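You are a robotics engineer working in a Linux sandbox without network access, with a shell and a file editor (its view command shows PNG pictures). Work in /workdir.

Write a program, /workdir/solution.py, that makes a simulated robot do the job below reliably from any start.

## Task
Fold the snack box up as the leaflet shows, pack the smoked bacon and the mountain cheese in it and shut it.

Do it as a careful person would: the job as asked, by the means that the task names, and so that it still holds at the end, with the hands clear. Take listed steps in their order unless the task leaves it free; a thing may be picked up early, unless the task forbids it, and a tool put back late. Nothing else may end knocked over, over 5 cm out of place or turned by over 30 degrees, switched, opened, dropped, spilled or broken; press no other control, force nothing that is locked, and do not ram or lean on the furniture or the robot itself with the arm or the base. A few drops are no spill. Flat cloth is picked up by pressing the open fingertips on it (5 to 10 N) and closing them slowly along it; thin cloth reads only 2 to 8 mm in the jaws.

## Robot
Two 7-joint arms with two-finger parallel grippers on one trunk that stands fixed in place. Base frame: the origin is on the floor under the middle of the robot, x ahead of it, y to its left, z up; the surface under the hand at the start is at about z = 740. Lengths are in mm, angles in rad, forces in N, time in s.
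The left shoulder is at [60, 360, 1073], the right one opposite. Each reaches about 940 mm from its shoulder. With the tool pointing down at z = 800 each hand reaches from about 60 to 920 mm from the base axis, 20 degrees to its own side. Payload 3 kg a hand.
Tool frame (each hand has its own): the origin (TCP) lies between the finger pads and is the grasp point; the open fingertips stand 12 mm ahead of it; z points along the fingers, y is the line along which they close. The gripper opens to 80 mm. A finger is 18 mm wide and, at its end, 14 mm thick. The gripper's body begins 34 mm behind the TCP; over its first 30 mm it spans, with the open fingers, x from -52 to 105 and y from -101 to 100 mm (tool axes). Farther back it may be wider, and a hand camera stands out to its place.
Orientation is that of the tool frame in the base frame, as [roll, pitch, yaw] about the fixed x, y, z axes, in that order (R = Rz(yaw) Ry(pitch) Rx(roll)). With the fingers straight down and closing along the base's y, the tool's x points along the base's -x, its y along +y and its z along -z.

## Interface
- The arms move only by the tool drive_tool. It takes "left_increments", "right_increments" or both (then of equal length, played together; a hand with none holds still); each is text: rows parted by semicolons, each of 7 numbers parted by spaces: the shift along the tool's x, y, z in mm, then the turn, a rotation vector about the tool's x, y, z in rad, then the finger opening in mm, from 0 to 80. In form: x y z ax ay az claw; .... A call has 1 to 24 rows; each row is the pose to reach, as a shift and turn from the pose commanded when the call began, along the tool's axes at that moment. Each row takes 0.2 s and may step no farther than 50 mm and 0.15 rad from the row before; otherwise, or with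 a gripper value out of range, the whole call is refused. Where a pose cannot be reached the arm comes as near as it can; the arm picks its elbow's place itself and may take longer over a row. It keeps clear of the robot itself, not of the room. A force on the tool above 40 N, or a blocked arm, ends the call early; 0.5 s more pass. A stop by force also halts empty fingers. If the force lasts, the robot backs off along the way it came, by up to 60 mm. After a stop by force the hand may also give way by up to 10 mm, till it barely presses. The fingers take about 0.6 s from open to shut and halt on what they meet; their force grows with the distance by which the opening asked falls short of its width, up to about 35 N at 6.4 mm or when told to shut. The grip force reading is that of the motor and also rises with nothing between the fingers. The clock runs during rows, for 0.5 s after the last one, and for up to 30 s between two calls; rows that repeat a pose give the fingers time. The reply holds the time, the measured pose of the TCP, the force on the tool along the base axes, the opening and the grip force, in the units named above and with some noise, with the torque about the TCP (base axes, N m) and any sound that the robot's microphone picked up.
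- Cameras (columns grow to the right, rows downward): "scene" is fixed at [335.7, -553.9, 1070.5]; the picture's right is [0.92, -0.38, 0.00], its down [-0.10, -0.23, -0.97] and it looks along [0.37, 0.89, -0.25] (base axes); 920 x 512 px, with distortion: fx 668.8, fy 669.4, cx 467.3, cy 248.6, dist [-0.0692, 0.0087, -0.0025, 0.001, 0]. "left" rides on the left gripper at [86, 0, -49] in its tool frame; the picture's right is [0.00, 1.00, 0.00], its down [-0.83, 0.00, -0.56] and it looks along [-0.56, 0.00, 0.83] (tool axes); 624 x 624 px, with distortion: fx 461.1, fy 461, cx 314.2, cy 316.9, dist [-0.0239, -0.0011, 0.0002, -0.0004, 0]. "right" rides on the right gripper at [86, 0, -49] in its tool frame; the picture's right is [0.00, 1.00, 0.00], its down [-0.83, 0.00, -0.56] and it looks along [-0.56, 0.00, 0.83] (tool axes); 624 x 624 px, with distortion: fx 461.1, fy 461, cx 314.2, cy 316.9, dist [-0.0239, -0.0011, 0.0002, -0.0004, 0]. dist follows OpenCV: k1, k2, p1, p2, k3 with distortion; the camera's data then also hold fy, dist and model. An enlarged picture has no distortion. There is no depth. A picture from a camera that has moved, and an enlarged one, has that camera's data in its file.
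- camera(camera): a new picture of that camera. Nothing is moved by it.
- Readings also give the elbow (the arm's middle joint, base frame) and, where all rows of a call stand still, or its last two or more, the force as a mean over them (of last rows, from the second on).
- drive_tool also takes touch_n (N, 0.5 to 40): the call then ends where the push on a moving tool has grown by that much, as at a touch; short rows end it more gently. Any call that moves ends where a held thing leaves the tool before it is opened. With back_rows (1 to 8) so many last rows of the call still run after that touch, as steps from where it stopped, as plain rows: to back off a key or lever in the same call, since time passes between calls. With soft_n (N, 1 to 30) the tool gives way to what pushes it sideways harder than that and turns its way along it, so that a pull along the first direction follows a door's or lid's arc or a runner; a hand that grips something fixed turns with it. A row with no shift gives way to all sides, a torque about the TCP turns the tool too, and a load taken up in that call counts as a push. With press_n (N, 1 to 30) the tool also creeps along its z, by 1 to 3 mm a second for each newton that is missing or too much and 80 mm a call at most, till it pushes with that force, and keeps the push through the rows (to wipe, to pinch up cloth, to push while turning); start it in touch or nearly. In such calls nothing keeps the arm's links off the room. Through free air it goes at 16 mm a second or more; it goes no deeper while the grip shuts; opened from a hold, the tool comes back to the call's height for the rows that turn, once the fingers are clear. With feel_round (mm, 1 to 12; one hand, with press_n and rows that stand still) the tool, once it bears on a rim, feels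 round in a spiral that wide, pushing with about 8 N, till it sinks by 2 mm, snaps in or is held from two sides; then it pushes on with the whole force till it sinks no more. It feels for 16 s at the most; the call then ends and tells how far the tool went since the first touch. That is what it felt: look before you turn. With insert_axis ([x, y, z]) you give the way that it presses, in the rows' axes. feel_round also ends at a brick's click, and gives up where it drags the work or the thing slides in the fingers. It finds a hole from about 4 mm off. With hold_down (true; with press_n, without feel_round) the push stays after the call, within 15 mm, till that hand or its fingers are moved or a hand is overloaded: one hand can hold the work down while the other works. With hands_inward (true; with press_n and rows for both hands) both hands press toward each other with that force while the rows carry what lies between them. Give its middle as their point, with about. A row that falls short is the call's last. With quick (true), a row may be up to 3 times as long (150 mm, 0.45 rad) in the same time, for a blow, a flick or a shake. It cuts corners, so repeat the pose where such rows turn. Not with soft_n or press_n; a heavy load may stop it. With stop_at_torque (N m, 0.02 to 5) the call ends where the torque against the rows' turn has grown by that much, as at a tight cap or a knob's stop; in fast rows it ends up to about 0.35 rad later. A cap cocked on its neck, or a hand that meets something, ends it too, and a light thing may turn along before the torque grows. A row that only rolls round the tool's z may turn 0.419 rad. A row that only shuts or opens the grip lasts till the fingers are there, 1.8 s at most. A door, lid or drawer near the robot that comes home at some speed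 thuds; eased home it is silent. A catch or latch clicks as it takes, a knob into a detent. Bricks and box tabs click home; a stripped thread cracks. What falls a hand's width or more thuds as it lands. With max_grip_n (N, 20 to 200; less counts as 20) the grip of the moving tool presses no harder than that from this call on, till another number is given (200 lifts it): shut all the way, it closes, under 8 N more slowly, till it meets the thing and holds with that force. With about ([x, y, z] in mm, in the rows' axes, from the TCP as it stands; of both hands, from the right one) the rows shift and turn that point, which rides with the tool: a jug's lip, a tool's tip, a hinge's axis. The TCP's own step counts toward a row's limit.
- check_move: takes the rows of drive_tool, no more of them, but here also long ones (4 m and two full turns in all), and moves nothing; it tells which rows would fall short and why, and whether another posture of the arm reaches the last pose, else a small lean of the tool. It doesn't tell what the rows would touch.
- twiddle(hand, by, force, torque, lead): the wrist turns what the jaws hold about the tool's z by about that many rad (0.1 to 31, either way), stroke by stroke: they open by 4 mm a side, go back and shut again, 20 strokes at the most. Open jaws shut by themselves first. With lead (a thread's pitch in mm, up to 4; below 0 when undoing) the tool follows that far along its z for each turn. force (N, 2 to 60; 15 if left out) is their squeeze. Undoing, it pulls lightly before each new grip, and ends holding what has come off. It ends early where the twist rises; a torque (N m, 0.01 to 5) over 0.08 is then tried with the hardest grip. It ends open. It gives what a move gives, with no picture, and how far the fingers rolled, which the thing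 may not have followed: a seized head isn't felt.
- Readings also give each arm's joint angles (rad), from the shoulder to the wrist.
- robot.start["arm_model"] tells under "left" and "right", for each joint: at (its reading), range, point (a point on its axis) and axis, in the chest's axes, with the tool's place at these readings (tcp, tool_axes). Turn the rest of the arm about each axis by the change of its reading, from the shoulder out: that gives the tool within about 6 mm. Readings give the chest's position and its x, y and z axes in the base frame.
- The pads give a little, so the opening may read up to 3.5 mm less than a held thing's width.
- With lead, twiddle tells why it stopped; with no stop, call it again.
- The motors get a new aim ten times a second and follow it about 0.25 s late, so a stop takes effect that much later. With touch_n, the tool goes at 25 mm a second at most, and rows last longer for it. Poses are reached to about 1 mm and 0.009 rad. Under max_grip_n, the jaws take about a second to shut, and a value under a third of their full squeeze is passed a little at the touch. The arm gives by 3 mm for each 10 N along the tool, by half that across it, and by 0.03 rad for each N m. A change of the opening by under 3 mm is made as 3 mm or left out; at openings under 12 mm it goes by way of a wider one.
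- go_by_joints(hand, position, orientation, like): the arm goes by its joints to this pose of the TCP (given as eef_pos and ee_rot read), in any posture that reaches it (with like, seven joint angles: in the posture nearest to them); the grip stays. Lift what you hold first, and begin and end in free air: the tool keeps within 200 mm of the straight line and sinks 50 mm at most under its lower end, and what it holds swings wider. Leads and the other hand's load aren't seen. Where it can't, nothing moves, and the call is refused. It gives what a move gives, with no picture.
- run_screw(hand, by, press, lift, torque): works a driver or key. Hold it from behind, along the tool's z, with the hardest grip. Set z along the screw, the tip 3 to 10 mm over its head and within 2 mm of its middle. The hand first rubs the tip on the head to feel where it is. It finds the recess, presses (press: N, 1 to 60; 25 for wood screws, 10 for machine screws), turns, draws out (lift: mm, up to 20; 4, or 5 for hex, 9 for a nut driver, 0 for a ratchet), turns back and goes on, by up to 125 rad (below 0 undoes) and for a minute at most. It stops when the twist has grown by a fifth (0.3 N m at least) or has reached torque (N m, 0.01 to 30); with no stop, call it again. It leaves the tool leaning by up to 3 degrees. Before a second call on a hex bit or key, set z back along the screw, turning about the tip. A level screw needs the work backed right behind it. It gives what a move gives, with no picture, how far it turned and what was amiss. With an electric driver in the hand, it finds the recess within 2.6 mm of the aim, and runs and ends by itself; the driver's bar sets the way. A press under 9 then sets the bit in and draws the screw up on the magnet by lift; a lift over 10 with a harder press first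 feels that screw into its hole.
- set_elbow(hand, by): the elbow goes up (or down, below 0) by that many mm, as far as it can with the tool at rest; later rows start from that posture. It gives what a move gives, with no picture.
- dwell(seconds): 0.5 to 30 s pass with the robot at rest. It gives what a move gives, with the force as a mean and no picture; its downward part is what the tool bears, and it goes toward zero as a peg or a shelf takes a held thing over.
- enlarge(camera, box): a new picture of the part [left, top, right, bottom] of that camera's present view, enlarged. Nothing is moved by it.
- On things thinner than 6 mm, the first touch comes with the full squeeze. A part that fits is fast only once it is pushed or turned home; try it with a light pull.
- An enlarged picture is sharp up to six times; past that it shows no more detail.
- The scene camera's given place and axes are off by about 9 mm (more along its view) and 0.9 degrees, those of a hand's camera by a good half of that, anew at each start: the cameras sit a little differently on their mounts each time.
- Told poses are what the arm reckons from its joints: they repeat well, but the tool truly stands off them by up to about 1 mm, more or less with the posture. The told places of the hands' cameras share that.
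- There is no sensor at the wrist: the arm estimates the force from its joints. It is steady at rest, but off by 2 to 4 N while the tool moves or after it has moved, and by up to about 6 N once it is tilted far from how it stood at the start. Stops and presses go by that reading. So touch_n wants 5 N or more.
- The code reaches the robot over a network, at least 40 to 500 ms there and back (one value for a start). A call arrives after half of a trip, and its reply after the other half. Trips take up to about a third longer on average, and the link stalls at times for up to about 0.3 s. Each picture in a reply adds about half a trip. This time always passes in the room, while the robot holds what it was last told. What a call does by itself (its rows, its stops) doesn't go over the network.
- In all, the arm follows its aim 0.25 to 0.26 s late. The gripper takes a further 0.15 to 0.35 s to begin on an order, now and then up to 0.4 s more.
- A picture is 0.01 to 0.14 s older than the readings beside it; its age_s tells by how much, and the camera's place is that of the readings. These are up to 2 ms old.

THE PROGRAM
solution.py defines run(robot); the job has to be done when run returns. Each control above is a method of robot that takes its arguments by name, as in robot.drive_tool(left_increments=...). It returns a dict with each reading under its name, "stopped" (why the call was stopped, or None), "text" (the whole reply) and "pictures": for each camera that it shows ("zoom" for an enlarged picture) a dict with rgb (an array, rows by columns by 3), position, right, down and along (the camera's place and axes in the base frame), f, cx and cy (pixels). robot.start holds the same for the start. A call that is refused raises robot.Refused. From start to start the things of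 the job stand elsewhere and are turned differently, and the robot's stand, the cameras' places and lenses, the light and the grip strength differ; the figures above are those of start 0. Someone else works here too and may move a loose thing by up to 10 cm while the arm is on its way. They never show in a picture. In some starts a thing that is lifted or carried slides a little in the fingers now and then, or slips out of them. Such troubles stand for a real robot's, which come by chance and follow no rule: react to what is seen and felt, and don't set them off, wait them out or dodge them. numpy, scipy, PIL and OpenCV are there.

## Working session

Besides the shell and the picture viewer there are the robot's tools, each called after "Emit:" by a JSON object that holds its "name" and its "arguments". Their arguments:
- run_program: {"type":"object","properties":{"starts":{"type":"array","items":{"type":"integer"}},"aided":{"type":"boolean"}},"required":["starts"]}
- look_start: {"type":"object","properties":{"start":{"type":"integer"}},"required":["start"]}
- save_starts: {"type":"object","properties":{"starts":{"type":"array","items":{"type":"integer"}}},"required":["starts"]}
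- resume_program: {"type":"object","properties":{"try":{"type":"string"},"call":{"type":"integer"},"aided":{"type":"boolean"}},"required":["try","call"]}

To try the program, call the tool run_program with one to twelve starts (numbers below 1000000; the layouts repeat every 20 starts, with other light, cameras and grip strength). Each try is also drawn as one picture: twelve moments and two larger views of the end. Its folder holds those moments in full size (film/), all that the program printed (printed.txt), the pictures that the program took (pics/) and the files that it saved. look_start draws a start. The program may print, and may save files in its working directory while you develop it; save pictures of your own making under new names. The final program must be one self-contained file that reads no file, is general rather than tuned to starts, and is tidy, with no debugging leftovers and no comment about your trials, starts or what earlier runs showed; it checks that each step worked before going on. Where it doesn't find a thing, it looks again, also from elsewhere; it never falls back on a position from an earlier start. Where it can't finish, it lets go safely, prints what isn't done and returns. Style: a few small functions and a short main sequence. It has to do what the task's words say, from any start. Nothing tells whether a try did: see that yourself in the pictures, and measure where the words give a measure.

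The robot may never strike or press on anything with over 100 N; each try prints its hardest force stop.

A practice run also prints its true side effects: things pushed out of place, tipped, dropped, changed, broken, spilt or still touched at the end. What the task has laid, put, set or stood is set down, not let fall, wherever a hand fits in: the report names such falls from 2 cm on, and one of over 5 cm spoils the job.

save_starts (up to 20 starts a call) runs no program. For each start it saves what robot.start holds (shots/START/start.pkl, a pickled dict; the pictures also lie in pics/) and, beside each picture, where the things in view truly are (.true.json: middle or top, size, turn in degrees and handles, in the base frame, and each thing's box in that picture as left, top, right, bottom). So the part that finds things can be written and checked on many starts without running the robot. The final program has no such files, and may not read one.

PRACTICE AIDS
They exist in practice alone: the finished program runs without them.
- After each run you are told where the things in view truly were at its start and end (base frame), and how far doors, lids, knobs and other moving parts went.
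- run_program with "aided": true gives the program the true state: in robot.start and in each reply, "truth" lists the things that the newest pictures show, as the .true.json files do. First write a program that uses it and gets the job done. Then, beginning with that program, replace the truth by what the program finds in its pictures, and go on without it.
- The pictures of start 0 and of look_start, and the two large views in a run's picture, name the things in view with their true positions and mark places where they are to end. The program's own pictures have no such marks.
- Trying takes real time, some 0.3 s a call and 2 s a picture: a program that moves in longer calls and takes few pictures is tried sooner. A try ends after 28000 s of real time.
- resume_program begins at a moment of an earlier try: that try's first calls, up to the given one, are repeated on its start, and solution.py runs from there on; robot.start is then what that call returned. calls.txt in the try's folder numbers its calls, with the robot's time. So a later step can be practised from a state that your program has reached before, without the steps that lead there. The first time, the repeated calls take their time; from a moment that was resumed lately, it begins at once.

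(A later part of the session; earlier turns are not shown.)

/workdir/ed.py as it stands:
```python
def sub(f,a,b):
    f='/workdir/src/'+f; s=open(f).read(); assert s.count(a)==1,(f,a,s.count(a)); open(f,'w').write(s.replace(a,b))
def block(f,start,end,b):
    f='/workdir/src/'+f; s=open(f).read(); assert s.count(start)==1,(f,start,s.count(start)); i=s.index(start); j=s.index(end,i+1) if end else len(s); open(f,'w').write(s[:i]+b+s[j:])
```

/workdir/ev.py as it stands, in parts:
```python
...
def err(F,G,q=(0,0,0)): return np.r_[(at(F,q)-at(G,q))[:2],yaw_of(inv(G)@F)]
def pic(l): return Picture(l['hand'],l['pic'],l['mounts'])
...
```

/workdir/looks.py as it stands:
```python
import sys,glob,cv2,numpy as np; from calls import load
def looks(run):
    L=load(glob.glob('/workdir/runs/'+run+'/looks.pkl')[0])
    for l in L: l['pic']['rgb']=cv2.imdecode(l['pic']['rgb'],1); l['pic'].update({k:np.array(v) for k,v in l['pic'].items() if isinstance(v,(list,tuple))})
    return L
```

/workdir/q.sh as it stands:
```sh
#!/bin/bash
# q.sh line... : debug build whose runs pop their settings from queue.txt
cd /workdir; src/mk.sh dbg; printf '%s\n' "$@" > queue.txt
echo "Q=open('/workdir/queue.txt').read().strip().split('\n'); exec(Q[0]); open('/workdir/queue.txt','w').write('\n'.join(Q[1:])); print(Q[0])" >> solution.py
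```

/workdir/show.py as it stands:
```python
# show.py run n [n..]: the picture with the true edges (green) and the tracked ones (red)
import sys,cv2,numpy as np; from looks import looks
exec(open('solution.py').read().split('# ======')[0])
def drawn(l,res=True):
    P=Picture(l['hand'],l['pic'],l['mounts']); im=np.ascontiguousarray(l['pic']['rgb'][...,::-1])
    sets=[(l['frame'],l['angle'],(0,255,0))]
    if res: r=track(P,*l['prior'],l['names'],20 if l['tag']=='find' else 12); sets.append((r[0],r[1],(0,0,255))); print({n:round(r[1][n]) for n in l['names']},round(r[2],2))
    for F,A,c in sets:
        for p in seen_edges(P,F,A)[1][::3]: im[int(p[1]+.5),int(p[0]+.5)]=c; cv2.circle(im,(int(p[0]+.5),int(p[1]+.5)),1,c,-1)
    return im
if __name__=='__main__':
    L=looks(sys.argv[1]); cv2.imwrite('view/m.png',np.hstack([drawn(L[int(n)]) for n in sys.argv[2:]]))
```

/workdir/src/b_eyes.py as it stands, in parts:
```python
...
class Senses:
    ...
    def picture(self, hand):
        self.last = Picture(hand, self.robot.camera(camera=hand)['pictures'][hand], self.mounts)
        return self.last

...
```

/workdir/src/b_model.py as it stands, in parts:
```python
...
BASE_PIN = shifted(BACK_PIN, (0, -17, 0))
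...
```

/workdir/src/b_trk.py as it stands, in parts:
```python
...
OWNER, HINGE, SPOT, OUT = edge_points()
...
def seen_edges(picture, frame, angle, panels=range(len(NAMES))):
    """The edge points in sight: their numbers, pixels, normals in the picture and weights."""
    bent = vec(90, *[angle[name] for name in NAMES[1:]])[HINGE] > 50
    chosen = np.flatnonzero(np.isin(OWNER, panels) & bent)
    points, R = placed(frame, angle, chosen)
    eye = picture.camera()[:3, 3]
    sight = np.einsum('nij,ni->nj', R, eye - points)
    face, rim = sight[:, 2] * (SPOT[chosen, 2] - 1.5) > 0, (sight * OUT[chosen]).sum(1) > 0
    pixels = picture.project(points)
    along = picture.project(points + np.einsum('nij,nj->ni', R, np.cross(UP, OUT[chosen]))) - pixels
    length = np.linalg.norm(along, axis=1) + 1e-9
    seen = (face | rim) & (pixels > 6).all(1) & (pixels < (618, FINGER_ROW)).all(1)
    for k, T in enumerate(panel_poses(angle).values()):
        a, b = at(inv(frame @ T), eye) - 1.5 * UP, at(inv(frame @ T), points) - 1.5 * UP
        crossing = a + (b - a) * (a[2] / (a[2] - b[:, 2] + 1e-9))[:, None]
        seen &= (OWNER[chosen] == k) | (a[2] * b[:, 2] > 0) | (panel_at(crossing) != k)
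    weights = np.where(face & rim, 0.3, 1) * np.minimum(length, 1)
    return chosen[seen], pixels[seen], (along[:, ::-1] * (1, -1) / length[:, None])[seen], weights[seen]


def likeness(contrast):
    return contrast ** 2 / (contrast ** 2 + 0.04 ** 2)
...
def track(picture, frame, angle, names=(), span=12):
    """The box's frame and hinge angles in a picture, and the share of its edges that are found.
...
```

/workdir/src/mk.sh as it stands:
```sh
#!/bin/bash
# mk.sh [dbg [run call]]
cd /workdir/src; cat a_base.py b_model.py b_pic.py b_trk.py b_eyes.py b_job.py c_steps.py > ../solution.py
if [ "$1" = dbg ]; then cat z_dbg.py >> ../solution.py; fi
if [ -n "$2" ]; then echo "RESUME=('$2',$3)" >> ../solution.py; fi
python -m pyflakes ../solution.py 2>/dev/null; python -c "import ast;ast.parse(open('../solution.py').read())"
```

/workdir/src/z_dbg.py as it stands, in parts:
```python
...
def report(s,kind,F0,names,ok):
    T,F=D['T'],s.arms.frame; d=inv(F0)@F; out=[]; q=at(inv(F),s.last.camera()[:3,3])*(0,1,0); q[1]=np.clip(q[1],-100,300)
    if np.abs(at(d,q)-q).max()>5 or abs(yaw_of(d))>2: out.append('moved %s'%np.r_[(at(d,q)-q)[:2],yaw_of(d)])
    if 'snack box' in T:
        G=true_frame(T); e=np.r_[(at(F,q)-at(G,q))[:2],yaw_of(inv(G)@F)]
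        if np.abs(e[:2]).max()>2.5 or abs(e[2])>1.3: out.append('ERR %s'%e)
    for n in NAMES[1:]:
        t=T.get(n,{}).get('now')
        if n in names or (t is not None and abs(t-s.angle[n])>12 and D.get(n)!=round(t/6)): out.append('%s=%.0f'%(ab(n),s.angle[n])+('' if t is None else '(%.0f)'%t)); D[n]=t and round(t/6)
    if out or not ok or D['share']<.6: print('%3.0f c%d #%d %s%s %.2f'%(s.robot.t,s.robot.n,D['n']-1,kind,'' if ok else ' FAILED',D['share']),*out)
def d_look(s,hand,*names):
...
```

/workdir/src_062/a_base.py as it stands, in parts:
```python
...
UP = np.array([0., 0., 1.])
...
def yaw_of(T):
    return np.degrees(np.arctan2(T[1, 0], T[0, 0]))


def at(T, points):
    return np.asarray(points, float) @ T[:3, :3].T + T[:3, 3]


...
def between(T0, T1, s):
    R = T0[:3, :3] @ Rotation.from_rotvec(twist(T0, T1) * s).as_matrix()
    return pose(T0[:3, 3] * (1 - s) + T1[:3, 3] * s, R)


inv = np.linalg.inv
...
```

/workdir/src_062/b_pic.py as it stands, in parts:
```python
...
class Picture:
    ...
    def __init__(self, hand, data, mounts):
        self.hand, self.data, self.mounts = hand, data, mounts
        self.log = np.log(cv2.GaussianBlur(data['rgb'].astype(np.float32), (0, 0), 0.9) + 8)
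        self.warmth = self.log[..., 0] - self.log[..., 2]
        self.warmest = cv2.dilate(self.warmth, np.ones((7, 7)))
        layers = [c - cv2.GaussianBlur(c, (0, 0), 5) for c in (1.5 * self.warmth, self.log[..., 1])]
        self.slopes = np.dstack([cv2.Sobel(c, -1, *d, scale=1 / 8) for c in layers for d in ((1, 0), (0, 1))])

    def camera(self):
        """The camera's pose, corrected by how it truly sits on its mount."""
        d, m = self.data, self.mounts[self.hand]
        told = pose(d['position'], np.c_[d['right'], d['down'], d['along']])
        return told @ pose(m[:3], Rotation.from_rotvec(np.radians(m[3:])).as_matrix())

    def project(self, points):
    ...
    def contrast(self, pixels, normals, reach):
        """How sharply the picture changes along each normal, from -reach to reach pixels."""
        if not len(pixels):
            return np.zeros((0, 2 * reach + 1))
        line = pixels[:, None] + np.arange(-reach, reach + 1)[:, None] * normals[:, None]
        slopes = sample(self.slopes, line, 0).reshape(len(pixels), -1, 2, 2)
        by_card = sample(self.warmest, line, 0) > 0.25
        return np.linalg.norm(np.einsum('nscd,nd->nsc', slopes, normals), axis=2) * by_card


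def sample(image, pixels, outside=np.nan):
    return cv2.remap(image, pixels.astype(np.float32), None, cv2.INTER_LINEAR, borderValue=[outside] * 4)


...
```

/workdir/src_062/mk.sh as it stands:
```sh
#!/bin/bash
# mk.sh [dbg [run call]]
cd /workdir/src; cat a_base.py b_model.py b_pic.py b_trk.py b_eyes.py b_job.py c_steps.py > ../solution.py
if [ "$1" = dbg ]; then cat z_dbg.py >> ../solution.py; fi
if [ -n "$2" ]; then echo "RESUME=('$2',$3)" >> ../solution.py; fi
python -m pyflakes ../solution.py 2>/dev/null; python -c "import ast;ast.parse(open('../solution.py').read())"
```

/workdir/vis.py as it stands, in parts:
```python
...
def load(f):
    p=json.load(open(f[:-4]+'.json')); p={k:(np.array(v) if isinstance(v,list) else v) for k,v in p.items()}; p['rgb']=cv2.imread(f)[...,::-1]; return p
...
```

View /workdir/view/m.png

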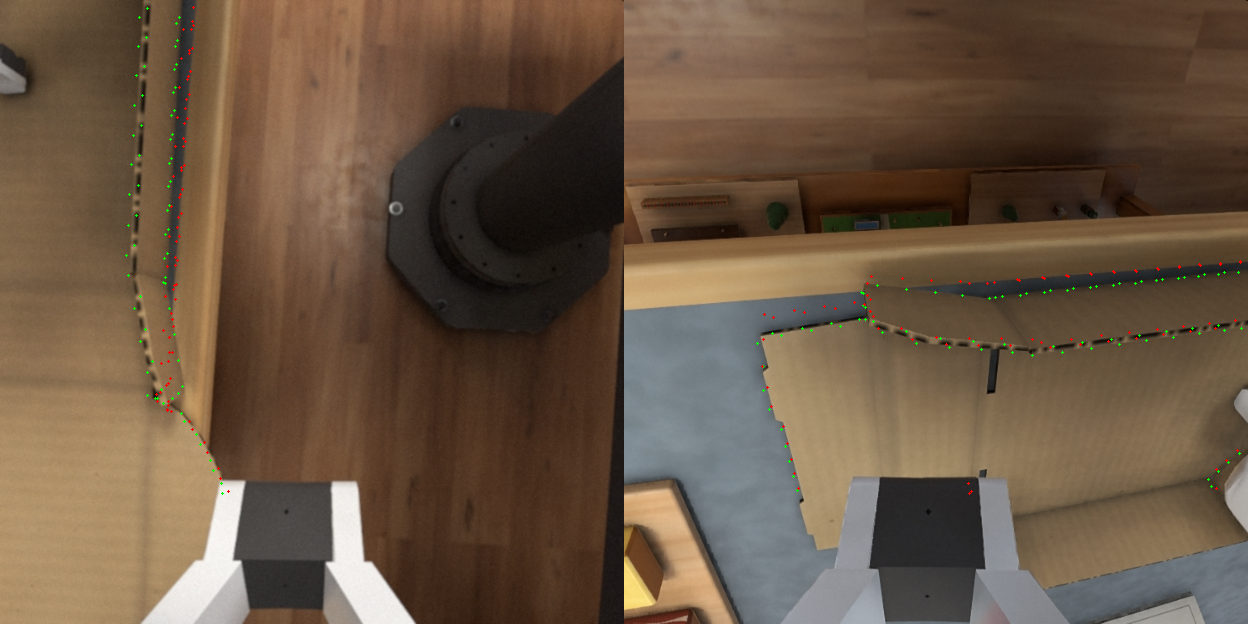

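```bash
cd /workdir && cat ev.py; nproc
```

```text
import sys,time; sys.path.insert(0,'/workdir')
from looks import *
exec(''.join(open('/workdir/src/%s.py'%n).read() for n in ('a_base','b_model','b_pic','b_trk','b_eyes')))
np.set_printoptions(precision=1,suppress=True,linewidth=200)
ab=lambda n:''.join(w[0] for w in n.split())+('g' if 'wing' in n else '')
def err(F,G,q=(0,0,0)): return np.r_[(at(F,q)-at(G,q))[:2],yaw_of(inv(G)@F)]
def pic(l): return Picture(l['hand'],l['pic'],l['mounts'])
def draw(P,F,A,W=624,tag=''):
    im=P.data['rgb'][...,::-1].copy()
    if F is not None:
        c,px,n,w=seen_edges(P,F,A)
        for p,k in zip(px,w): cv2.circle(im,tuple(np.int32(p*16)),18,(0,255,0) if k>.5 else (255,0,255),-1,cv2.LINE_AA,4)
    im=cv2.resize(im,(W,W),interpolation=cv2.INTER_AREA); cv2.putText(im,str(tag),(3,20),0,.6,(0,255,255),2); return im
def sheet(ims,cols,f='/workdir/view/m.png'):
    ims=list(ims)
    while len(ims)%cols: ims.append(ims[0]*0)
    cv2.imwrite(f,np.vstack([np.hstack(ims[i:i+cols]) for i in range(0,len(ims),cols)]))
2
```

```bash
cd /workdir && cat > ev5.py <<'E'
# ev5.py out.pkl 'patch code' : tracker errors on all logged looks
from ev import *
import glob,pickle
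exec(sys.argv[2]); cv2.setNumThreads(1)
out=[]
for d in sorted(glob.glob('/workdir/runs/06[28]*')+glob.glob('/workdir/runs/061*')):
    r=d.split('/')[-1]
    for i,l in enumerate(looks(r)):
        if l['tag'] not in('look','find') or l['frame'] is None: continue
        F0,A0=l['prior']
        if abs(A0['back wall']-l['angle']['back wall'])>8 or abs(A0['front wall']-l['angle']['front wall'])>8 or (l['tag']=='find' and 'wall top' in l['names']): continue
        P=pic(l); F,A,sh=track(P,F0,A0,l['names'],20 if l['tag']=='find' else 12)
        q=at(inv(F),P.camera()[:3,3])*(0,1,0); q[1]=np.clip(q[1],-100,300)
        w=[x for x in l['where'] if x in('lift_panel','turn_ear','square_up','raise_front','let_go_front','pinch_front','raise_lid','shut')][0]
        out.append((r,i,w+('*' if l['names'] else ''),err(F,l['frame'],q),max([abs(A[n]-l['angle'][n]) for n in l['names'] if n in l['truth']]+[0]),sh))
pickle.dump(out,open(sys.argv[1],'wb'))
E
cat > ev5s.py <<'E'
import pickle,sys,numpy as np
np.set_printoptions(precision=1,suppress=True,linewidth=200)
for f in sys.argv[1:]:
    o=pickle.load(open(f,'rb')); print(f,len(o))
    for w in sorted({g[2] for g in o}):
        G=[g for g in o if g[2]==w]; E=np.array([g[3] for g in G]); print('  %-14s'%w,len(G),'rms',np.sqrt((E**2).mean(0)),'max',np.abs(E).max(0),'ang',np.percentile([g[4] for g in G],(90,100)),'share',np.percentile([100*g[5] for g in G],(0,10,50)))
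    print('  ',[(g[0][2:].replace('_start','.'),g[1]) for g in o if np.abs(g[3][:2]).max()>3.5 or g[4]>6])
E
cp src/b_trk.py /tmp/b_trk0.py; cp src/b_pic.py /tmp/b_pic0.py
(OMP_NUM_THREADS=1 python ev5.py /tmp/e0.pkl "pass" &) ; sleep 3
python - <<'E'
from ed import *
sub('b_trk.py',"""    weights = np.where(face & rim, 0.3, 1) * np.minimum(length, 1)
    return chosen[seen], pixels[seen], (along[:, ::-1] * (1, -1) / length[:, None])[seen], weights[seen]
""","""    weights = np.where(face & rim, 0.3, 1) * np.minimum(length, 1)
    normals = along[:, ::-1] * (1, -1) / length[:, None]
    normals[(normals * inward).sum(1) < 0] *= -1
    return chosen[seen], pixels[seen], normals[seen], weights[seen]
""")
sub('b_trk.py',"""    along = picture.project(points + np.einsum('nij,nj->ni', R, np.cross(UP, OUT[chosen]))) - pixels
""","""    along, inward = (picture.project(points + np.einsum('nij,nj->ni', R, step)) - pixels
                     for step in (np.cross(UP, OUT[chosen]), UP * (1.5 - SPOT[chosen]) - 2 * OUT[chosen]))
""")
sub('b_trk.py',"their numbers, pixels, normals in the picture and weights","their numbers, pixels, inward normals in the picture and weights")
sub('b_pic.py',"sample(self.warmest, line, 0) > 0.25","sample(self.warmest, line + 3 * normals[:, None], 0) > 0.25")
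sub('b_pic.py',"np.ones((7, 7)))","np.ones((3, 3)))")
sub('b_pic.py',"from -reach to reach pixels.","from -reach to reach pixels,\n        where the colour of card lies ahead.")
E
time OMP_NUM_THREADS=1 python ev5.py /tmp/e1.pkl "pass"; sleep 10; python ev5s.py /tmp/e0.pkl /tmp/e1.pkl
```

```text
Traceback (most recent call last):
  File "/workdir/ev5.py", line 14, in <module>
    w=[x for x in l['where'] if x in('lift_panel','turn_ear','square_up','raise_front','let_go_front','pinch_front','raise_lid','shut')][0]
      ~~~~~~~~~~~~~~~~~~~~~~~~~~~~~~~~~~~~~~~~~~~~~~~~~~~~~~~~~~~~~~~~~~~~~~~~~~~~~~~~~~~~~~~~~~~~~~~~~~~~~~~~~~~~~~~~~~~~~~~~~~~~~~~~~~^^^
IndexError: list index out of range
Traceback (most recent call last):
  File "/workdir/ev5.py", line 14, in <module>
    w=[x for x in l['where'] if x in('lift_panel','turn_ear','square_up','raise_front','let_go_front','pinch_front','raise_lid','shut')][0]
      ~~~~~~~~~~~~~~~~~~~~~~~~~~~~~~~~~~~~~~~~~~~~~~~~~~~~~~~~~~~~~~~~~~~~~~~~~~~~~~~~~~~~~~~~~~~~~~~~~~~~~~~~~~~~~~~~~~~~~~~~~~~~~~~~~~^^^
IndexError: list index out of range

real	0m23.451s
user	0m21.563s
sys	0m1.450s
Traceback (most recent call last):
  File "/workdir/ev5s.py", line 4, in <module>
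    o=pickle.load(open(f,'rb')); print(f,len(o))
                  ~~~~^^^^^^^^
FileNotFoundError: [Errno 2] No such file or directory: '/tmp/e0.pkl'
```

```bash
cd /workdir && sed -i "s/'raise_lid','shut')\]\[0\]/'raise_lid','shut','retry')][0]/" ev5.py
OMP_NUM_THREADS=1 python ev5.py /tmp/e0.pkl "exec(open('/tmp/b_pic0.py').read()+open('/tmp/b_trk0.py').read())" &
time OMP_NUM_THREADS=1 python ev5.py /tmp/e1.pkl "pass"; wait; python ev5s.py /tmp/e0.pkl /tmp/e1.pkl
```

```text
/tmp/e0.pkl 694
  let_go_front   61 rms [0.9 0.6 0.2] max [2.2 1.6 0.4] ang [0. 0.] share [47.2 55.9 61.1]
  lift_panel     127 rms [1.4 0.7 0.3] max [5.  2.3 1.1] ang [0. 0.] share [41.9 70.7 79.8]
  lift_panel*    102 rms [1.6 0.9 0.2] max [4.1 3.1 0.7] ang [14.6 40.5] share [37.5 42.7 55.4]
  pinch_front    48 rms [0.9 0.8 0.1] max [2.  1.7 0.3] ang [0. 0.] share [47.8 56.6 61.4]
  raise_front    22 rms [0.7 0.7 0.1] max [1.4 1.6 0.3] ang [0. 0.] share [69.3 72.8 75.7]
  retry          103 rms [1.2 2.8 0.2] max [ 4.5 15.   1.5] ang [0. 0.] share [ 5.2 62.4 74.7]
  retry*         55 rms [1.  3.  0.2] max [3.  9.8 0.5] ang [ 8.3 14.5] share [42.9 46.7 63. ]
  turn_ear*      176 rms [1.3 1.  0.3] max [7.4 3.3 1.7] ang [2.4 6.2] share [42.1 51.6 60.9]
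   [('1.0', 16), ('1.0', 19), ('1.0', 48), ('1.12', 21), ('1.19', 14), ('1.19', 19), ('1.19', 52), ('1.5', 46), ('1.8', 16), ('1.9', 14), ('1.9', 17), ('1.9', 31), ('2.1', 21), ('2.1', 35), ('2.1', 47), ('2.10', 14), ('2.10', 17), ('2.10', 32), ('2.10', 47), ('2.13', 16), ('2.14', 21), ('2.14', 25), ('2.14', 35), ('2.2', 14), ('2.2', 17), ('2.2', 31), ('2.2', 46), ('2.4', 14), ('2.7', 14), ('2.7', 17), ('2.7', 31), ('2.8', 16), ('8.11', 31), ('8.11', 41), ('8.11', 44), ('8.11', 47), ('8.11', 50), ('8.11', 53), ('8.12', 14), ('8.12', 37), ('8.15', 14), ('8.15', 17), ('8.15', 18), ('8.15', 19), ('8.15', 20), ('8.15', 21), ('8.15', 22), ('8.15', 23), ('8.15', 30), ('8.16', 14), ('8.16', 31), ('8.17', 14), ('8.17', 31), ('8.18', 17), ('8.18', 31), ('8.8', 16), ('8.8', 21), ('8.8', 35), ('8.8', 39)]
/tmp/e1.pkl 694
  let_go_front   61 rms [0.6 0.5 0.2] max [1.4 1.3 0.4] ang [0. 0.] share [47.6 59.7 66.1]
  lift_panel     127 rms [1.2 0.8 0.2] max [2.8 2.9 0.9] ang [0. 0.] share [47.6 70.7 79.8]
  lift_panel*    102 rms [1.3 0.8 0.2] max [2.3 2.4 0.7] ang [1.7 3.3] share [48.  55.6 67.5]
  pinch_front    48 rms [0.6 0.6 0.2] max [1.6 1.3 0.4] ang [0. 0.] share [47.9 59.5 66. ]
  raise_front    22 rms [0.7 0.6 0.2] max [1.4 1.6 0.4] ang [0. 0.] share [73.3 74.6 77.2]
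  retry          103 rms [1.  2.3 0.2] max [ 4.2 14.   1.7] ang [0. 0.] share [ 5.2 62.4 74.9]
  retry*         55 rms [0.7 1.2 0.2] max [1.7 6.7 0.5] ang [ 5.  14.6] share [58.5 65.1 71.6]
  turn_ear*      176 rms [1.1 0.9 0.3] max [3.2 2.6 1.7] ang [1.9 6.1] share [46.9 54.7 67.5]
   [('1.19', 45), ('2.2', 46), ('8.11', 41), ('8.11', 44), ('8.11', 47), ('8.11', 50), ('8.11', 53), ('8.8', 25)]
real	5m50.246s
user	10m48.002s
sys	0m30.911s
```

```bash
cd /workdir && diff /tmp/b_pic0.py src/b_pic.py | head -20; diff /tmp/b_trk0.py src/b_trk.py | wc -l; python - <<'E'
import pickle,numpy as np
np.set_printoptions(precision=1,suppress=True)
for f in 'e0','e1':
    for g in pickle.load(open('/tmp/%s.pkl'%f,'rb')):
        if (g[0],g[1]) in (('068_start15',14),('068_start17',31),('061_start19',45),('062_start2',46),('068_start8',25)): print(f,g[:4],'%.1f %.2f'%g[4:])
E
src/mk.sh dbg; python show.py 062_start2 46; cp view/m.png view/a.png;  python show.py 061_start19 45; python -c "
import cv2,numpy as np; cv2.imwrite('view/m.png',np.hstack([cv2.imread('view/a.png'),cv2.imread('view/m.png')]))"
```

```text
12c12
<         self.warmest = cv2.dilate(self.warmth, np.ones((7, 7)))
---
>         self.warmest = cv2.dilate(self.warmth, np.ones((3, 3)))
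32c32,33
<         """How sharply the picture changes along each normal, from -reach to reach pixels."""
---
>         """How sharply the picture changes along each normal, from -reach to reach pixels,
>         where the colour of card lies ahead."""
37c38
<         by_card = sample(self.warmest, line, 0) > 0.25
---
>         by_card = sample(self.warmest, line + 3 * normals[:, None], 0) > 0.25
15
e0 ('061_start19', 45, 'retry*', array([ 0.1, -0.3, -0.2])) 0.3 0.59
e0 ('062_start2', 46, 'retry*', array([0.9, 9.7, 0.2])) 10.5 0.61
e0 ('068_start15', 14, 'lift_panel*', array([ 1.1, -0.1, -0. ])) 8.6 0.40
e0 ('068_start17', 31, 'lift_panel*', array([ 0.8, -0.7,  0.1])) 12.4 0.48
e0 ('068_start8', 25, 'turn_ear*', array([-0.1, -0.3, -0.1])) 2.9 0.59
e1 ('061_start19', 45, 'retry*', array([ 0.6, -0.5, -0.2])) 7.4 0.67
e1 ('062_start2', 46, 'retry*', array([1.1, 6.7, 0.2])) 14.6 0.68
e1 ('068_start15', 14, 'lift_panel*', array([ 1. ,  0.8, -0.3])) 0.7 0.60
e1 ('068_start17', 31, 'lift_panel*', array([ 0.6, -0.7,  0. ])) 0.7 0.72
e1 ('068_start8', 25, 'turn_ear*', array([-0. ,  0.7, -0.1])) 6.1 0.67
{'back wall': 97, 'lid': 76} 0.68
{'back wall': 18, 'lid': 10} 0.67
```

View /workdir/view/m.png

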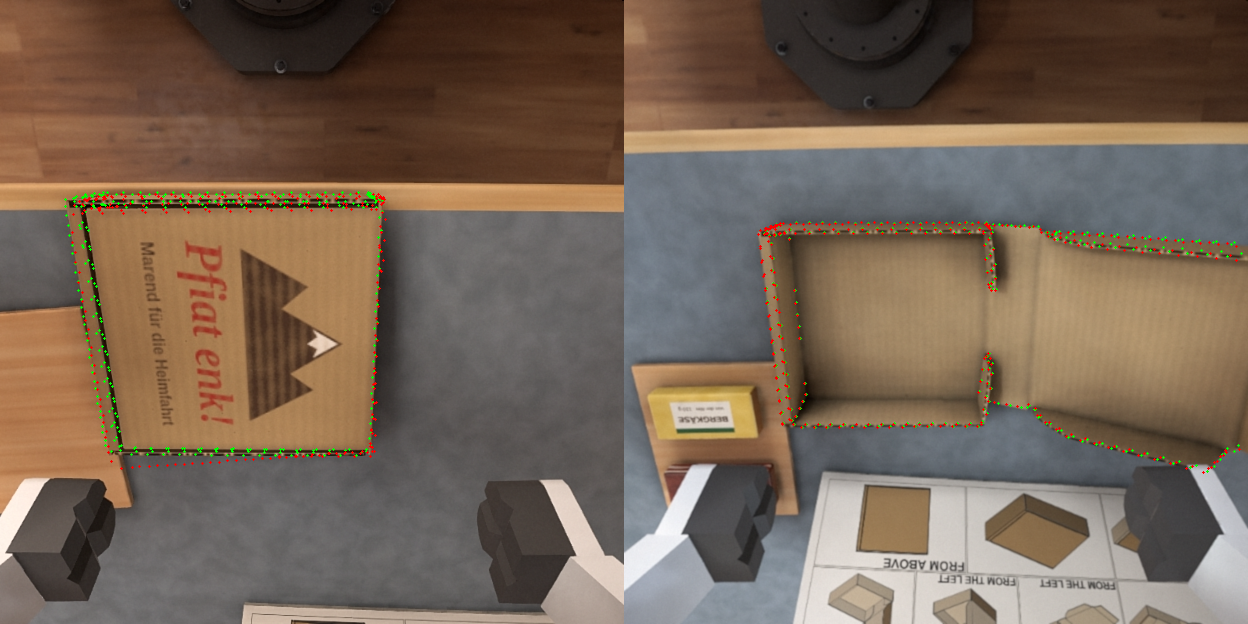

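```bash
cd /workdir && python - <<'E'
from ed import *
sub('z_dbg.py',"if n in names or (t is not None and abs(t-s.angle[n])>12","if (n in names and (t is None or abs(t-s.angle[n])>4 or len(names)>1 or 'ear' not in n and t<78 and n!='flap')) or (t is not None and abs(t-s.angle[n])>16")
sub('z_dbg.py',"D['share']<.6:","D['share']<.5:")
sub('z_dbg.py',".max()>5 or abs(yaw_of(d))>2",".max()>9 or abs(yaw_of(d))>4")
sub('z_dbg.py',"np.abs(e[:2]).max()>2.5","np.abs(e[:2]).max()>3")
E
src/mk.sh dbg
```

```text
(no output)
```

Emit:
{"name": "run_program", "arguments": {"starts": [28,11,35,39,20,23,25,26,29,21], "aided": true}}

```text
start 28: the program ran to its end; ended at 972 s after 393 calls; force stops 0; side effects: none; picture: runs/075_start28/film.png
truly, at the start (base frame, mm): snack box middle [484.0, 273.0, 741.0], turned 31.0 degrees; smoked bacon middle [544.0, -63.0, 757.0], turned -103.0 degrees; snack box inside top [483.0, 274.0, 743.0], turned 31.0 degrees; mountain cheese middle [454.0, -42.0, 757.0], turned -103.0 degrees; snack box right back ear middle [522.0, 435.0, 741.0], turned to 0.0 degrees (shut 90.0, open 0.0); snack box right side middle [583.0, 332.0, 741.0], turned to 0.0 degrees (shut 90.0, open 0.0); snack box back wall middle [422.0, 377.0, 741.0], turned to -0.0 degrees (shut 90.0, open 0.0); picnic board middle [499.0, -52.0, 744.0], turned -103.0 degrees; snack box right lid wing middle [453.0, 533.0, 741.0], turned to 0.0 degrees (shut 90.0, open 0.0); snack box lid middle [363.0, 476.0, 741.0], turned to -0.0 degrees (shut 90.0, open 0.0); snack box right front ear middle [646.0, 226.0, 741.0], turned to -0.0 degrees (shut 90.0, open 0.0); snack box left back ear middle [323.0, 318.0, 741.0], turned to 0.0 degrees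 (shut 90.0, open 0.0); snack box front wall middle [545.0, 169.0, 741.0], turned to -0.0 degrees (shut 90.0, open 0.0); snack box left side middle [384.0, 214.0, 741.0], turned to 0.0 degrees (shut 90.0, open 0.0); leaflet middle [784.0, 252.0, 873.0], turned -93.0 degrees; snack box wall top middle [559.0, 145.0, 741.0], turned to -0.0 degrees (shut 90.0, open 0.0)
truly, at the end (base frame, mm): snack box middle [487.0, 165.0, 741.0], turned -1.0 degrees; snack box inside top [487.0, 166.0, 743.0], turned -1.0 degrees; picnic board middle [499.0, -52.0, 744.0], turned -103.0 degrees; snack box wall top middle [486.0, 71.0, 790.0], turned to 89.1 degrees (shut 90.0, open 0.0); snack box front wall middle [486.0, 68.0, 766.0], turned to 89.4 degrees (shut 90.0, open 0.0); snack box inner wall middle [486.0, 75.0, 766.0], turned to 90.0 degrees (shut 90.0, open 0.0); snack box lid flap middle [486.0, 79.0, 766.0], turned to 87.6 degrees (shut 90.0, open 0.0); snack box lid middle [487.0, 171.0, 787.0], turned to 92.4 degrees (shut 90.0, open 0.0); snack box right lid wing middle [573.0, 167.0, 769.0], turned to 91.8 degrees (shut 90.0, open 0.0); snack box left lid wing middle [400.0, 169.0, 769.0], turned to 90.6 degrees (shut 90.0, open 0.0); snack box left side middle [395.0, 166.0, 766.0], turned to 89.3 degrees (shut 90.0, open 0.0); snack box right side middle [579.0, 164.0, 766.0], turned to 89.3 degrees (shut 90.0, open 0.0); snack box back wall middle [488.0, 262.0, 766.0], turned to 88.9 degrees (shut 90.0, open 0.0); snack box left back ear middle [423.0, 259.0, 766.0], turned to 89.5 degrees (shut 90.0, open 0.0); red t-shirt middle [830.0, 714.0, 768.0], its own corners (two of the hem, then the upper outer ends) [[825.0, 654.0, 776.0], [805.0, 707.0, 741.0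], [841.0, 767.0, 741.0], [867.0, 613.0, 755.0]], the middle of its top edge [890.0, 713.0, 743.0], 20% lying open; leaflet middle [784.0, 252.0, 873.0], turned -93.0 degrees
truly, parts that move: snack box right back ear turns from 90 (shut) to 0 (open) degrees: 0 at the start, -17.1 to 144.5 on the way, 89.5 at the end; snack box right side turns from 90 (shut) to 0 (open) degrees: 0 at the start, 0 to 142.3 on the way, 89.3 at the end; snack box back wall turns from 90 (shut) to 0 (open) degrees: -0 at the start, -0.2 to 90.5 on the way, 88.9 at the end; snack box right lid wing turns from 90 (shut) to 0 (open) degrees: 0 at the start, 0 to 156.7 on the way, 91.8 at the end; snack box lid turns from 90 (shut) to 0 (open) degrees: -0 at the start, -1 to 92.4 on the way, 92.4 at the end; snack box right front ear turns from 90 (shut) to 0 (open) degrees: -0 at the start, -17.2 to 145.2 on the way, 89.6 at the end; snack box left back ear turns from 90 (shut) to 0 (open) degrees: 0 at the start, -25.9 to 145.8 on the way, 89.5 at the end; snack box front wall turns from 90 (shut) to 0 (open) degrees: -0 at the start, -0 to 92.1 on the way, 89.4 at the end
 44 c27 edge 312 blank [483.6 272.9  30.5] board [499. -52.  78.]
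 76 c38 #12 find 0.74 moved [6.2 3.5 5.5]
455 c184 #31 find 0.67 fw=41(44) wt=35(29)
  c186 pin/straighten left hand: row 1
  c210 lock_front/press_tabs heard: click, click
797 c327 #46 find 0.79 bw=23 l=3(-1)
  c348 pack stopped in row 4 (right hand): the held thing left the tool
packing the cheese: stopped in row 4 (right hand): the held thing left the tool; the commanded pose is now the measured one
   #53 no cheese
955 c388 #57 find 0.82 bw=90 l=92(92)
  c390 park/straighten left hand: row 1
The box is folded, packed and shut.
steps: fs c27, sub c27, ns c68, sub c68, nbe c109, fbe c123, ffe c131, nfe c144, rfw c153, lfw c184, fw c218, sb c218, nw c250, sb c250, f c283, rl c303, pb c327, pc c340, sl c369

start 11: the program ran to its end; ended at 820 s after 336 calls; force stops 0; side effects: none; picture: runs/075_start11/film.png
truly, at the start (base frame, mm): snack box middle [611.0, 36.0, 741.0], turned -7.0 degrees; smoked bacon middle [656.0, -256.0, 757.0], turned -76.0 degrees; snack box inside top [611.0, 38.0, 743.0], turned -7.0 degrees; mountain cheese middle [567.0, -278.0, 757.0], turned -76.0 degrees; snack box left back ear middle [510.0, 169.0, 741.0], turned to 0.0 degrees (shut 90.0, open 0.0); snack box back wall middle [625.0, 156.0, 741.0], turned to -0.0 degrees (shut 90.0, open 0.0); picnic board middle [611.0, -267.0, 744.0], turned -76.0 degrees; snack box left side middle [496.0, 50.0, 741.0], turned to 0.0 degrees (shut 90.0, open 0.0); snack box left lid wing middle [534.0, 287.0, 741.0], turned to 0.0 degrees (shut 90.0, open 0.0); snack box lid middle [639.0, 271.0, 741.0], turned to 0.0 degrees (shut 90.0, open 0.0); snack box inner wall middle [590.0, -138.0, 741.0], turned to 0.0 degrees (shut 90.0, open 0.0); snack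 box left front ear middle [482.0, -72.0, 741.0], turned to -0.0 degrees (shut 90.0, open 0.0); snack box wall top middle [593.0, -111.0, 741.0], turned to -0.0 degrees (shut 90.0, open 0.0); snack box right back ear middle [740.0, 142.0, 741.0], turned to 0.0 degrees (shut 90.0, open 0.0); snack box right side middle [726.0, 23.0, 741.0], turned to 0.0 degrees (shut 90.0, open 0.0); snack box front wall middle [597.0, -84.0, 741.0], turned to -0.0 degrees (shut 90.0, open 0.0)
truly, at the end (base frame, mm): snack box middle [513.0, -50.0, 741.0], turned 0.0 degrees; snack box inside top [513.0, -48.0, 743.0], turned 0.0 degrees; snack box wall top middle [513.0, -143.0, 790.0], turned to 89.8 degrees (shut 90.0, open 0.0); snack box front wall middle [513.0, -147.0, 766.0], turned to 89.4 degrees (shut 90.0, open 0.0); snack box inner wall middle [513.0, -139.0, 766.0], turned to 89.4 degrees (shut 90.0, open 0.0); snack box lid flap middle [513.0, -136.0, 766.0], turned to 88.3 degrees (shut 90.0, open 0.0); picnic board middle [611.0, -267.0, 744.0], turned -76.0 degrees; snack box left front ear middle [450.0, -143.0, 766.0], turned to 89.6 degrees (shut 90.0, open 0.0); snack box lid middle [513.0, -44.0, 788.0], turned to 91.8 degrees (shut 90.0, open 0.0); snack box left lid wing middle [427.0, -47.0, 769.0], turned to 92.1 degrees (shut 90.0, open 0.0); snack box right lid wing middle [600.0, -48.0, 769.0], turned to 90.7 degrees (shut 90.0, open 0.0); snack box left side middle [421.0, -49.0, 766.0], turned to 89.3 degrees (shut 90.0, open 0.0); snack box right side middle [605.0, -50.0, 766.0], turned to 89.3 degrees (shut 90.0, open 0.0); snack box back wall middle [513.0, 47.0, 766.0], turned to 89.4 degrees (shut 90.0, open 0.0); snack box left back ear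 middle [449.0, 44.0, 766.0], turned to 89.5 degrees (shut 90.0, open 0.0)
truly, parts that move: snack box left back ear turns from 90 (shut) to 0 (open) degrees: 0 at the start, -27 to 142.8 on the way, 89.5 at the end; snack box back wall turns from 90 (shut) to 0 (open) degrees: -0 at the start, -0.5 to 90.5 on the way, 89.4 at the end; snack box left side turns from 90 (shut) to 0 (open) degrees: 0 at the start, 0 to 146.9 on the way, 89.3 at the end; snack box left lid wing turns from 90 (shut) to 0 (open) degrees: 0 at the start, -0.1 to 157.1 on the way, 92.1 at the end; snack box lid turns from 90 (shut) to 0 (open) degrees: 0 at the start, -0.1 to 91.8 on the way, 91.8 at the end; snack box inner wall turns from 90 (shut) to 0 (open) degrees: 0 at the start, 0 to 103.7 on the way, 89.4 at the end; snack box left front ear turns from 90 (shut) to 0 (open) degrees: -0 at the start, -28.5 to 146.8 on the way, 89.6 at the end; snack box wall top turns from 90 (shut) to 0 (open) degrees: -0 at the start, -0 to 97.3 on the way, 89.8 at the end
 41 c27 edge 411 blank [609.9  37.9  -6.9] board [ 610. -267.  -78.]
300 c125 #24 r 0.57 ERR [-3.2  1.4 -0.7]
318 c132 #25 r 0.47
391 c163 #27 find 0.73 fw=41(44) wt=34(30)
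  c183 lock_front/press_tabs heard: click, click
681 c287 #40 find 0.70 bw=26 l=0(1)
803 c332 #47 find 0.81 bw=90 l=91(92)
The box is folded, packed and shut.
steps: fs c27, sub c27, ns c57, nbe c88, fbe c102, ffe c110, nfe c123, rfw c132, lfw c163, fw c191, sb c191, nw c223, f c243, rl c263, pb c287, pc c300, sl c313

start 35: the program ran to its end; ended at 826 s after 337 calls; force stops 0; side effects: none; picture: runs/075_start35/film.png
truly, at the start (base frame, mm): snack box middle [609.0, 96.0, 741.0], turned 9.0 degrees; smoked bacon middle [670.0, -207.0, 757.0], turned -91.0 degrees; snack box inside top [609.0, 97.0, 743.0], turned 9.0 degrees; mountain cheese middle [578.0, -205.0, 757.0], turned -91.0 degrees; snack box lid middle [571.0, 329.0, 741.0], turned to 0.0 degrees (shut 90.0, open 0.0); snack box back wall middle [590.0, 215.0, 741.0], turned to -0.0 degrees (shut 90.0, open 0.0); snack box right lid wing middle [675.0, 349.0, 741.0], turned to 0.0 degrees (shut 90.0, open 0.0); snack box left lid wing middle [466.0, 315.0, 741.0], turned to 0.0 degrees (shut 90.0, open 0.0); snack box right back ear middle [704.0, 233.0, 741.0], turned to 0.0 degrees (shut 90.0, open 0.0); snack box left back ear middle [476.0, 196.0, 741.0], turned to 0.0 degrees (shut 90.0, open 0.0); snack box lid flap middle [553.0, 439.0, 741.0], turned to 0.0 degrees (shut 90.0, open 0.0); picnic board middle [624.0, -206.0, 744.0], turned -91.0 degrees; snack box right side middle [723.0, 114.0, 741.0], turned to 0.0 degrees (shut 90.0, open 0.0); snack box left side middle [495.0, 77.0, 741.0], turned to 0.0 degrees (shut 90.0, open 0.0); snack box inner wall middle [637.0, -77.0, 741.0], turned to 0.0 degrees (shut 90.0, open 0.0); snack box wall top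 middle [633.0, -50.0, 741.0], turned to -0.0 degrees (shut 90.0, open 0.0)
truly, at the end (base frame, mm): snack box middle [512.0, -11.0, 741.0], turned 0.0 degrees; snack box wall top middle [511.0, -104.0, 790.0], turned to 89.7 degrees (shut 90.0, open 0.0); snack box front wall middle [511.0, -108.0, 766.0], turned to 89.4 degrees (shut 90.0, open 0.0); snack box inner wall middle [511.0, -100.0, 766.0], turned to 89.5 degrees (shut 90.0, open 0.0); snack box lid flap middle [511.0, -96.0, 770.0], turned to 86.9 degrees (shut 90.0, open 0.0); snack box left front ear middle [449.0, -104.0, 766.0], turned to 89.6 degrees (shut 90.0, open 0.0); picnic board middle [624.0, -206.0, 744.0], turned -91.0 degrees; snack box lid middle [512.0, -4.0, 789.0], turned to 92.7 degrees (shut 90.0, open 0.0); snack box right lid wing middle [599.0, -7.0, 771.0], turned to 89.6 degrees (shut 90.0, open 0.0); snack box left lid wing middle [425.0, -6.0, 771.0], turned to 91.2 degrees (shut 90.0, open 0.0); snack box right side middle [604.0, -11.0, 766.0], turned to 89.3 degrees (shut 90.0, open 0.0); snack box left side middle [420.0, -10.0, 766.0], turned to 89.3 degrees (shut 90.0, open 0.0); snack box back wall middle [512.0, 87.0, 766.0], turned to 87.4 degrees (shut 90.0, open 0.0); snack box left back ear middle [448.0, 83.0, 766.0], turned to 89.4 degrees (shut 90.0, open 0.0)
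truly, parts that move: snack box lid turns from 90 (shut) to 0 (open) degrees: 0 at the start, -1 to 92.7 on the way, 92.7 at the end; snack box back wall turns from 90 (shut) to 0 (open) degrees: -0 at the start, -0.2 to 90.5 on the way, 87.4 at the end; snack box right lid wing turns from 90 (shut) to 0 (open) degrees: 0 at the start, 0 to 152.8 on the way, 89.6 at the end; snack box left lid wing turns from 90 (shut) to 0 (open) degrees: 0 at the start, -0.7 to 155.4 on the way, 91.2 at the end; snack box right back ear turns from 90 (shut) to 0 (open) degrees: 0 at the start, -19 to 145.6 on the way, 89.4 at the end; snack box left back ear turns from 90 (shut) to 0 (open) degrees: 0 at the start, -26.7 to 146.2 on the way, 89.4 at the end; snack box lid flap turns from 90 (shut) to 0 (open) degrees: 0 at the start, 0 to 118.9 on the way, 86.9 at the end; snack box right side turns from 90 (shut) to 0 (open) degrees: 0 at the start, 0 to 143 on the way, 89.3 at the end
 42 c27 edge 411 blank [608.6  95.6   9.2] board [ 623. -207.   90.]
  c60 pin/straighten right hand: row 1
395 c165 #27 find 0.69 fw=40(43) wt=37(31)
  c185 lock_front/press_tabs heard: click, click
688 c289 #40 find 0.63 bw=24 l=0(-1)
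811 c333 #47 find 0.77 bw=89 l=91(93)
The box is folded, packed and shut.
steps: fs c27, sub c27, ns c57, nbe c89, fbe c103, ffe c112, nfe c125, rfw c134, lfw c165, fw c193, sb c193, nw c225, f c245, rl c265, pb c289, pc c302, sl c314

start 39: the program ran to its end; ended at 901 s after 375 calls; force stops 1, the hardest at 40 N; side effects: none; picture: runs/075_start39/film.png
truly, at the start (base frame, mm): snack box middle [507.0, 193.0, 741.0], turned 16.0 degrees; smoked bacon middle [673.0, -101.0, 757.0], turned -90.0 degrees; snack box inside top [507.0, 195.0, 743.0], turned 16.0 degrees; mountain cheese middle [581.0, -101.0, 757.0], turned -90.0 degrees; picnic board middle [627.0, -101.0, 744.0], turned -90.0 degrees; snack box right back ear middle [586.0, 340.0, 741.0], turned to 0.0 degrees (shut 90.0, open 0.0); snack box right lid wing middle [545.0, 453.0, 741.0], turned to 0.0 degrees (shut 90.0, open 0.0); snack box back wall middle [475.0, 310.0, 741.0], turned to -0.0 degrees (shut 90.0, open 0.0); snack box lid middle [444.0, 421.0, 741.0], turned to 0.0 degrees (shut 90.0, open 0.0); snack box inner wall middle [554.0, 25.0, 741.0], turned to 0.0 degrees (shut 90.0, open 0.0); snack box right side middle [619.0, 224.0, 741.0], turned to 0.0 degrees (shut 90.0, open 0.0); snack box left lid wing middle [341.0, 396.0, 741.0], turned to 0.0 degrees (shut 90.0, open 0.0); snack box lid flap middle [414.0, 528.0, 741.0], turned to 0.0 degrees (shut 90.0, open 0.0); leaflet middle [780.0, 207.0, 873.0], turned -95.0 degrees; snack box wall top middle [547.0, 51.0, 741.0], turned to -0.0 degrees (shut 90.0, open 0.0); snack box left back ear middle [364.0, 278.0, 741.0], turned to 0.0 degrees (shut 90.0, open 0.0)
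truly, at the end (base frame, mm): snack box middle [488.0, 100.0, 741.0], turned -1.0 degrees; snack box inside top [488.0, 101.0, 743.0], turned -1.0 degrees; snack box wall top middle [486.0, 6.0, 790.0], turned to 88.9 degrees (shut 90.0, open 0.0); snack box front wall middle [486.0, 3.0, 766.0], turned to 89.4 degrees (shut 90.0, open 0.0); snack box inner wall middle [486.0, 10.0, 766.0], turned to 90.2 degrees (shut 90.0, open 0.0); snack box lid flap middle [486.0, 13.0, 764.0], turned to 88.8 degrees (shut 90.0, open 0.0); picnic board middle [627.0, -101.0, 744.0], turned -90.0 degrees; snack box lid middle [488.0, 104.0, 787.0], turned to 91.5 degrees (shut 90.0, open 0.0); snack box right lid wing middle [575.0, 100.0, 768.0], turned to 90.5 degrees (shut 90.0, open 0.0); snack box left lid wing middle [401.0, 104.0, 768.0], turned to 88.3 degrees (shut 90.0, open 0.0); snack box right side middle [580.0, 98.0, 766.0], turned to 89.3 degrees (shut 90.0, open 0.0); snack box left side middle [396.0, 102.0, 766.0], turned to 89.3 degrees (shut 90.0, open 0.0); snack box back wall middle [490.0, 196.0, 766.0], turned to 90.2 degrees (shut 90.0, open 0.0); snack box left back ear middle [425.0, 194.0, 766.0], turned to 89.7 degrees (shut 90.0, open 0.0); red t-shirt middle [830.0, 664.0, 768.0], its own corners (two of the hem, then the upper outer ends) [[825.0, 604.0, 776.0], [805.0, 657.0, 741.0], [841.0, 717.0, 741.0], [867.0, 563.0, 755.0]], the middle of its top edge [890.0, 663.0, 743.0], 20% lying open; leaflet middle [780.0, 207.0, 873.0], turned -95.0 degrees
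truly, parts that move: snack box right back ear turns from 90 (shut) to 0 (open) degrees: 0 at the start, -16 to 146.3 on the way, 89.7 at the end; snack box right lid wing turns from 90 (shut) to 0 (open) degrees: 0 at the start, 0 to 154.9 on the way, 90.5 at the end; snack box back wall turns from 90 (shut) to 0 (open) degrees: -0 at the start, -0.2 to 90.5 on the way, 90.2 at the end; snack box lid turns from 90 (shut) to 0 (open) degrees: 0 at the start, 0 to 91.5 on the way, 91.5 at the end; snack box inner wall turns from 90 (shut) to 0 (open) degrees: 0 at the start, 0 to 106.5 on the way, 90.2 at the end; snack box right side turns from 90 (shut) to 0 (open) degrees: 0 at the start, 0 to 141.9 on the way, 89.3 at the end; snack box left lid wing turns from 90 (shut) to 0 (open) degrees: 0 at the start, 0 to 150.8 on the way, 88.3 at the end; snack box lid flap turns from 90 (shut) to 0 (open) degrees: 0 at the start, 0 to 121.8 on the way, 88.8 at the end
 42 c27 edge 311 blank [507.  193.7  15.6] board [ 628. -103.   90.]
  c77 lift_panel/catch_edge stopped in row 12 (left hand): the force on the tool passed its limit at 40 N
the near side: stopped in row 12 (left hand): the force on the tool passed its limit at 40 N (the readings are from after the stop); the commanded pose is now the measured one
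381 c158 #29 r 0.50
453 c189 #31 find 0.67 fw=40(44) wt=34(27)
  c209 lock_front/press_tabs heard: click, click
768 c326 #46 find 0.77 bw=18 l=10(12)
883 c370 #53 find 0.82 bw=91 l=91(92)
  c372 park/straighten left hand: row 1
The box is folded, packed and shut.
steps: fs c27, sub c27, ns c57, sub c57, nbe c114, fbe c128, ffe c136, nfe c149, rfw c158, lfw c189, fw c217, sb c217, nw c249, sb c249, f c282, rl c302, pb c326, pc c339, sl c351

start 20: the program ran to its end; ended at 847 s after 346 calls; force stops 0; side effects: none; picture: runs/075_start20/film.png
truly, at the start (base frame, mm): snack box middle [634.0, 247.0, 741.0], turned -27.0 degrees; smoked bacon middle [712.0, -77.0, 757.0], turned -94.0 degrees; snack box inside top [634.0, 248.0, 743.0], turned -27.0 degrees; mountain cheese middle [620.0, -70.0, 757.0], turned -94.0 degrees; snack box left front ear middle [475.0, 189.0, 741.0], turned to -0.0 degrees (shut 90.0, open 0.0); snack box left side middle [530.0, 299.0, 741.0], turned to 0.0 degrees (shut 90.0, open 0.0); snack box front wall middle [579.0, 139.0, 741.0], turned to -0.0 degrees (shut 90.0, open 0.0); snack box wall top middle [567.0, 114.0, 741.0], turned to -0.0 degrees (shut 90.0, open 0.0); picnic board middle [666.0, -73.0, 744.0], turned -94.0 degrees; snack box inner wall middle [555.0, 90.0, 741.0], turned to 0.0 degrees (shut 90.0, open 0.0); snack box left back ear middle [584.0, 406.0, 741.0], turned to 0.0 degrees (shut 90.0, open 0.0); snack box back wall middle [688.0, 355.0, 741.0], turned to -0.0 degrees (shut 90.0, open 0.0); snack box right front ear middle [682.0, 86.0, 741.0], turned to -0.0 degrees (shut 90.0, open 0.0); snack box right side middle [737.0, 195.0, 741.0], turned to 0.0 degrees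 (shut 90.0, open 0.0); snack box left lid wing middle [646.0, 508.0, 741.0], turned to 0.0 degrees (shut 90.0, open 0.0); snack box right back ear middle [791.0, 303.0, 741.0], turned to 0.0 degrees (shut 90.0, open 0.0)
truly, at the end (base frame, mm): snack box middle [564.0, 139.0, 741.0], turned 0.0 degrees; snack box inside top [564.0, 141.0, 743.0], turned 0.0 degrees; snack box wall top middle [564.0, 46.0, 790.0], turned to 89.7 degrees (shut 90.0, open 0.0); snack box front wall middle [564.0, 42.0, 766.0], turned to 89.4 degrees (shut 90.0, open 0.0); snack box inner wall middle [564.0, 49.0, 766.0], turned to 89.4 degrees (shut 90.0, open 0.0); snack box lid flap middle [564.0, 53.0, 765.0], turned to 88.1 degrees (shut 90.0, open 0.0); picnic board middle [666.0, -73.0, 744.0], turned -94.0 degrees; snack box lid middle [564.0, 144.0, 787.0], turned to 92.0 degrees (shut 90.0, open 0.0); snack box left lid wing middle [477.0, 142.0, 768.0], turned to 90.3 degrees (shut 90.0, open 0.0); snack box right lid wing middle [652.0, 142.0, 768.0], turned to 88.1 degrees (shut 90.0, open 0.0); snack box left side middle [472.0, 139.0, 766.0], turned to 89.3 degrees (shut 90.0, open 0.0); snack box right side middle [656.0, 139.0, 766.0], turned to 89.3 degrees (shut 90.0, open 0.0); snack box back wall middle [564.0, 236.0, 766.0], turned to 89.5 degrees (shut 90.0, open 0.0); snack box left back ear middle [500.0, 233.0, 766.0], turned to 89.5 degrees (shut 90.0, open 0.0)
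truly, parts that move: snack box left front ear turns from 90 (shut) to 0 (open) degrees: -0 at the start, -28.6 to 145.9 on the way, 89.6 at the end; snack box left side turns from 90 (shut) to 0 (open) degrees: 0 at the start, 0 to 146.9 on the way, 89.3 at the end; snack box front wall turns from 90 (shut) to 0 (open) degrees: -0 at the start, -0 to 92.9 on the way, 89.4 at the end; snack box wall top turns from 90 (shut) to 0 (open) degrees: -0 at the start, -0 to 97.2 on the way, 89.7 at the end; snack box inner wall turns from 90 (shut) to 0 (open) degrees: 0 at the start, 0 to 107 on the way, 89.4 at the end; snack box left back ear turns from 90 (shut) to 0 (open) degrees: 0 at the start, -26.6 to 145.4 on the way, 89.5 at the end; snack box back wall turns from 90 (shut) to 0 (open) degrees: -0 at the start, -0.3 to 90.5 on the way, 89.5 at the end; snack box right front ear turns from 90 (shut) to 0 (open) degrees: -0 at the start, -10.4 to 146.3 on the way, 89.6 at the end
 43 c27 edge 462 blank [633.9 247.8 -26.7] board [665. -73. -96.]
 74 c38 #12 find 0.73 moved [16.2 -2.6 -6.6]
418 c174 #29 find 0.70 fw=41(43) wt=36(31)
  c184 lock_front/close_front stopped in row 3 (right hand): the held thing left the tool
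  c185 lock_front/close_front stopped in row 3 (right hand): the held thing left the tool
  c194 lock_front/press_tabs heard: click, click
710 c298 #42 find 0.74 bw=26 l=0(-1)
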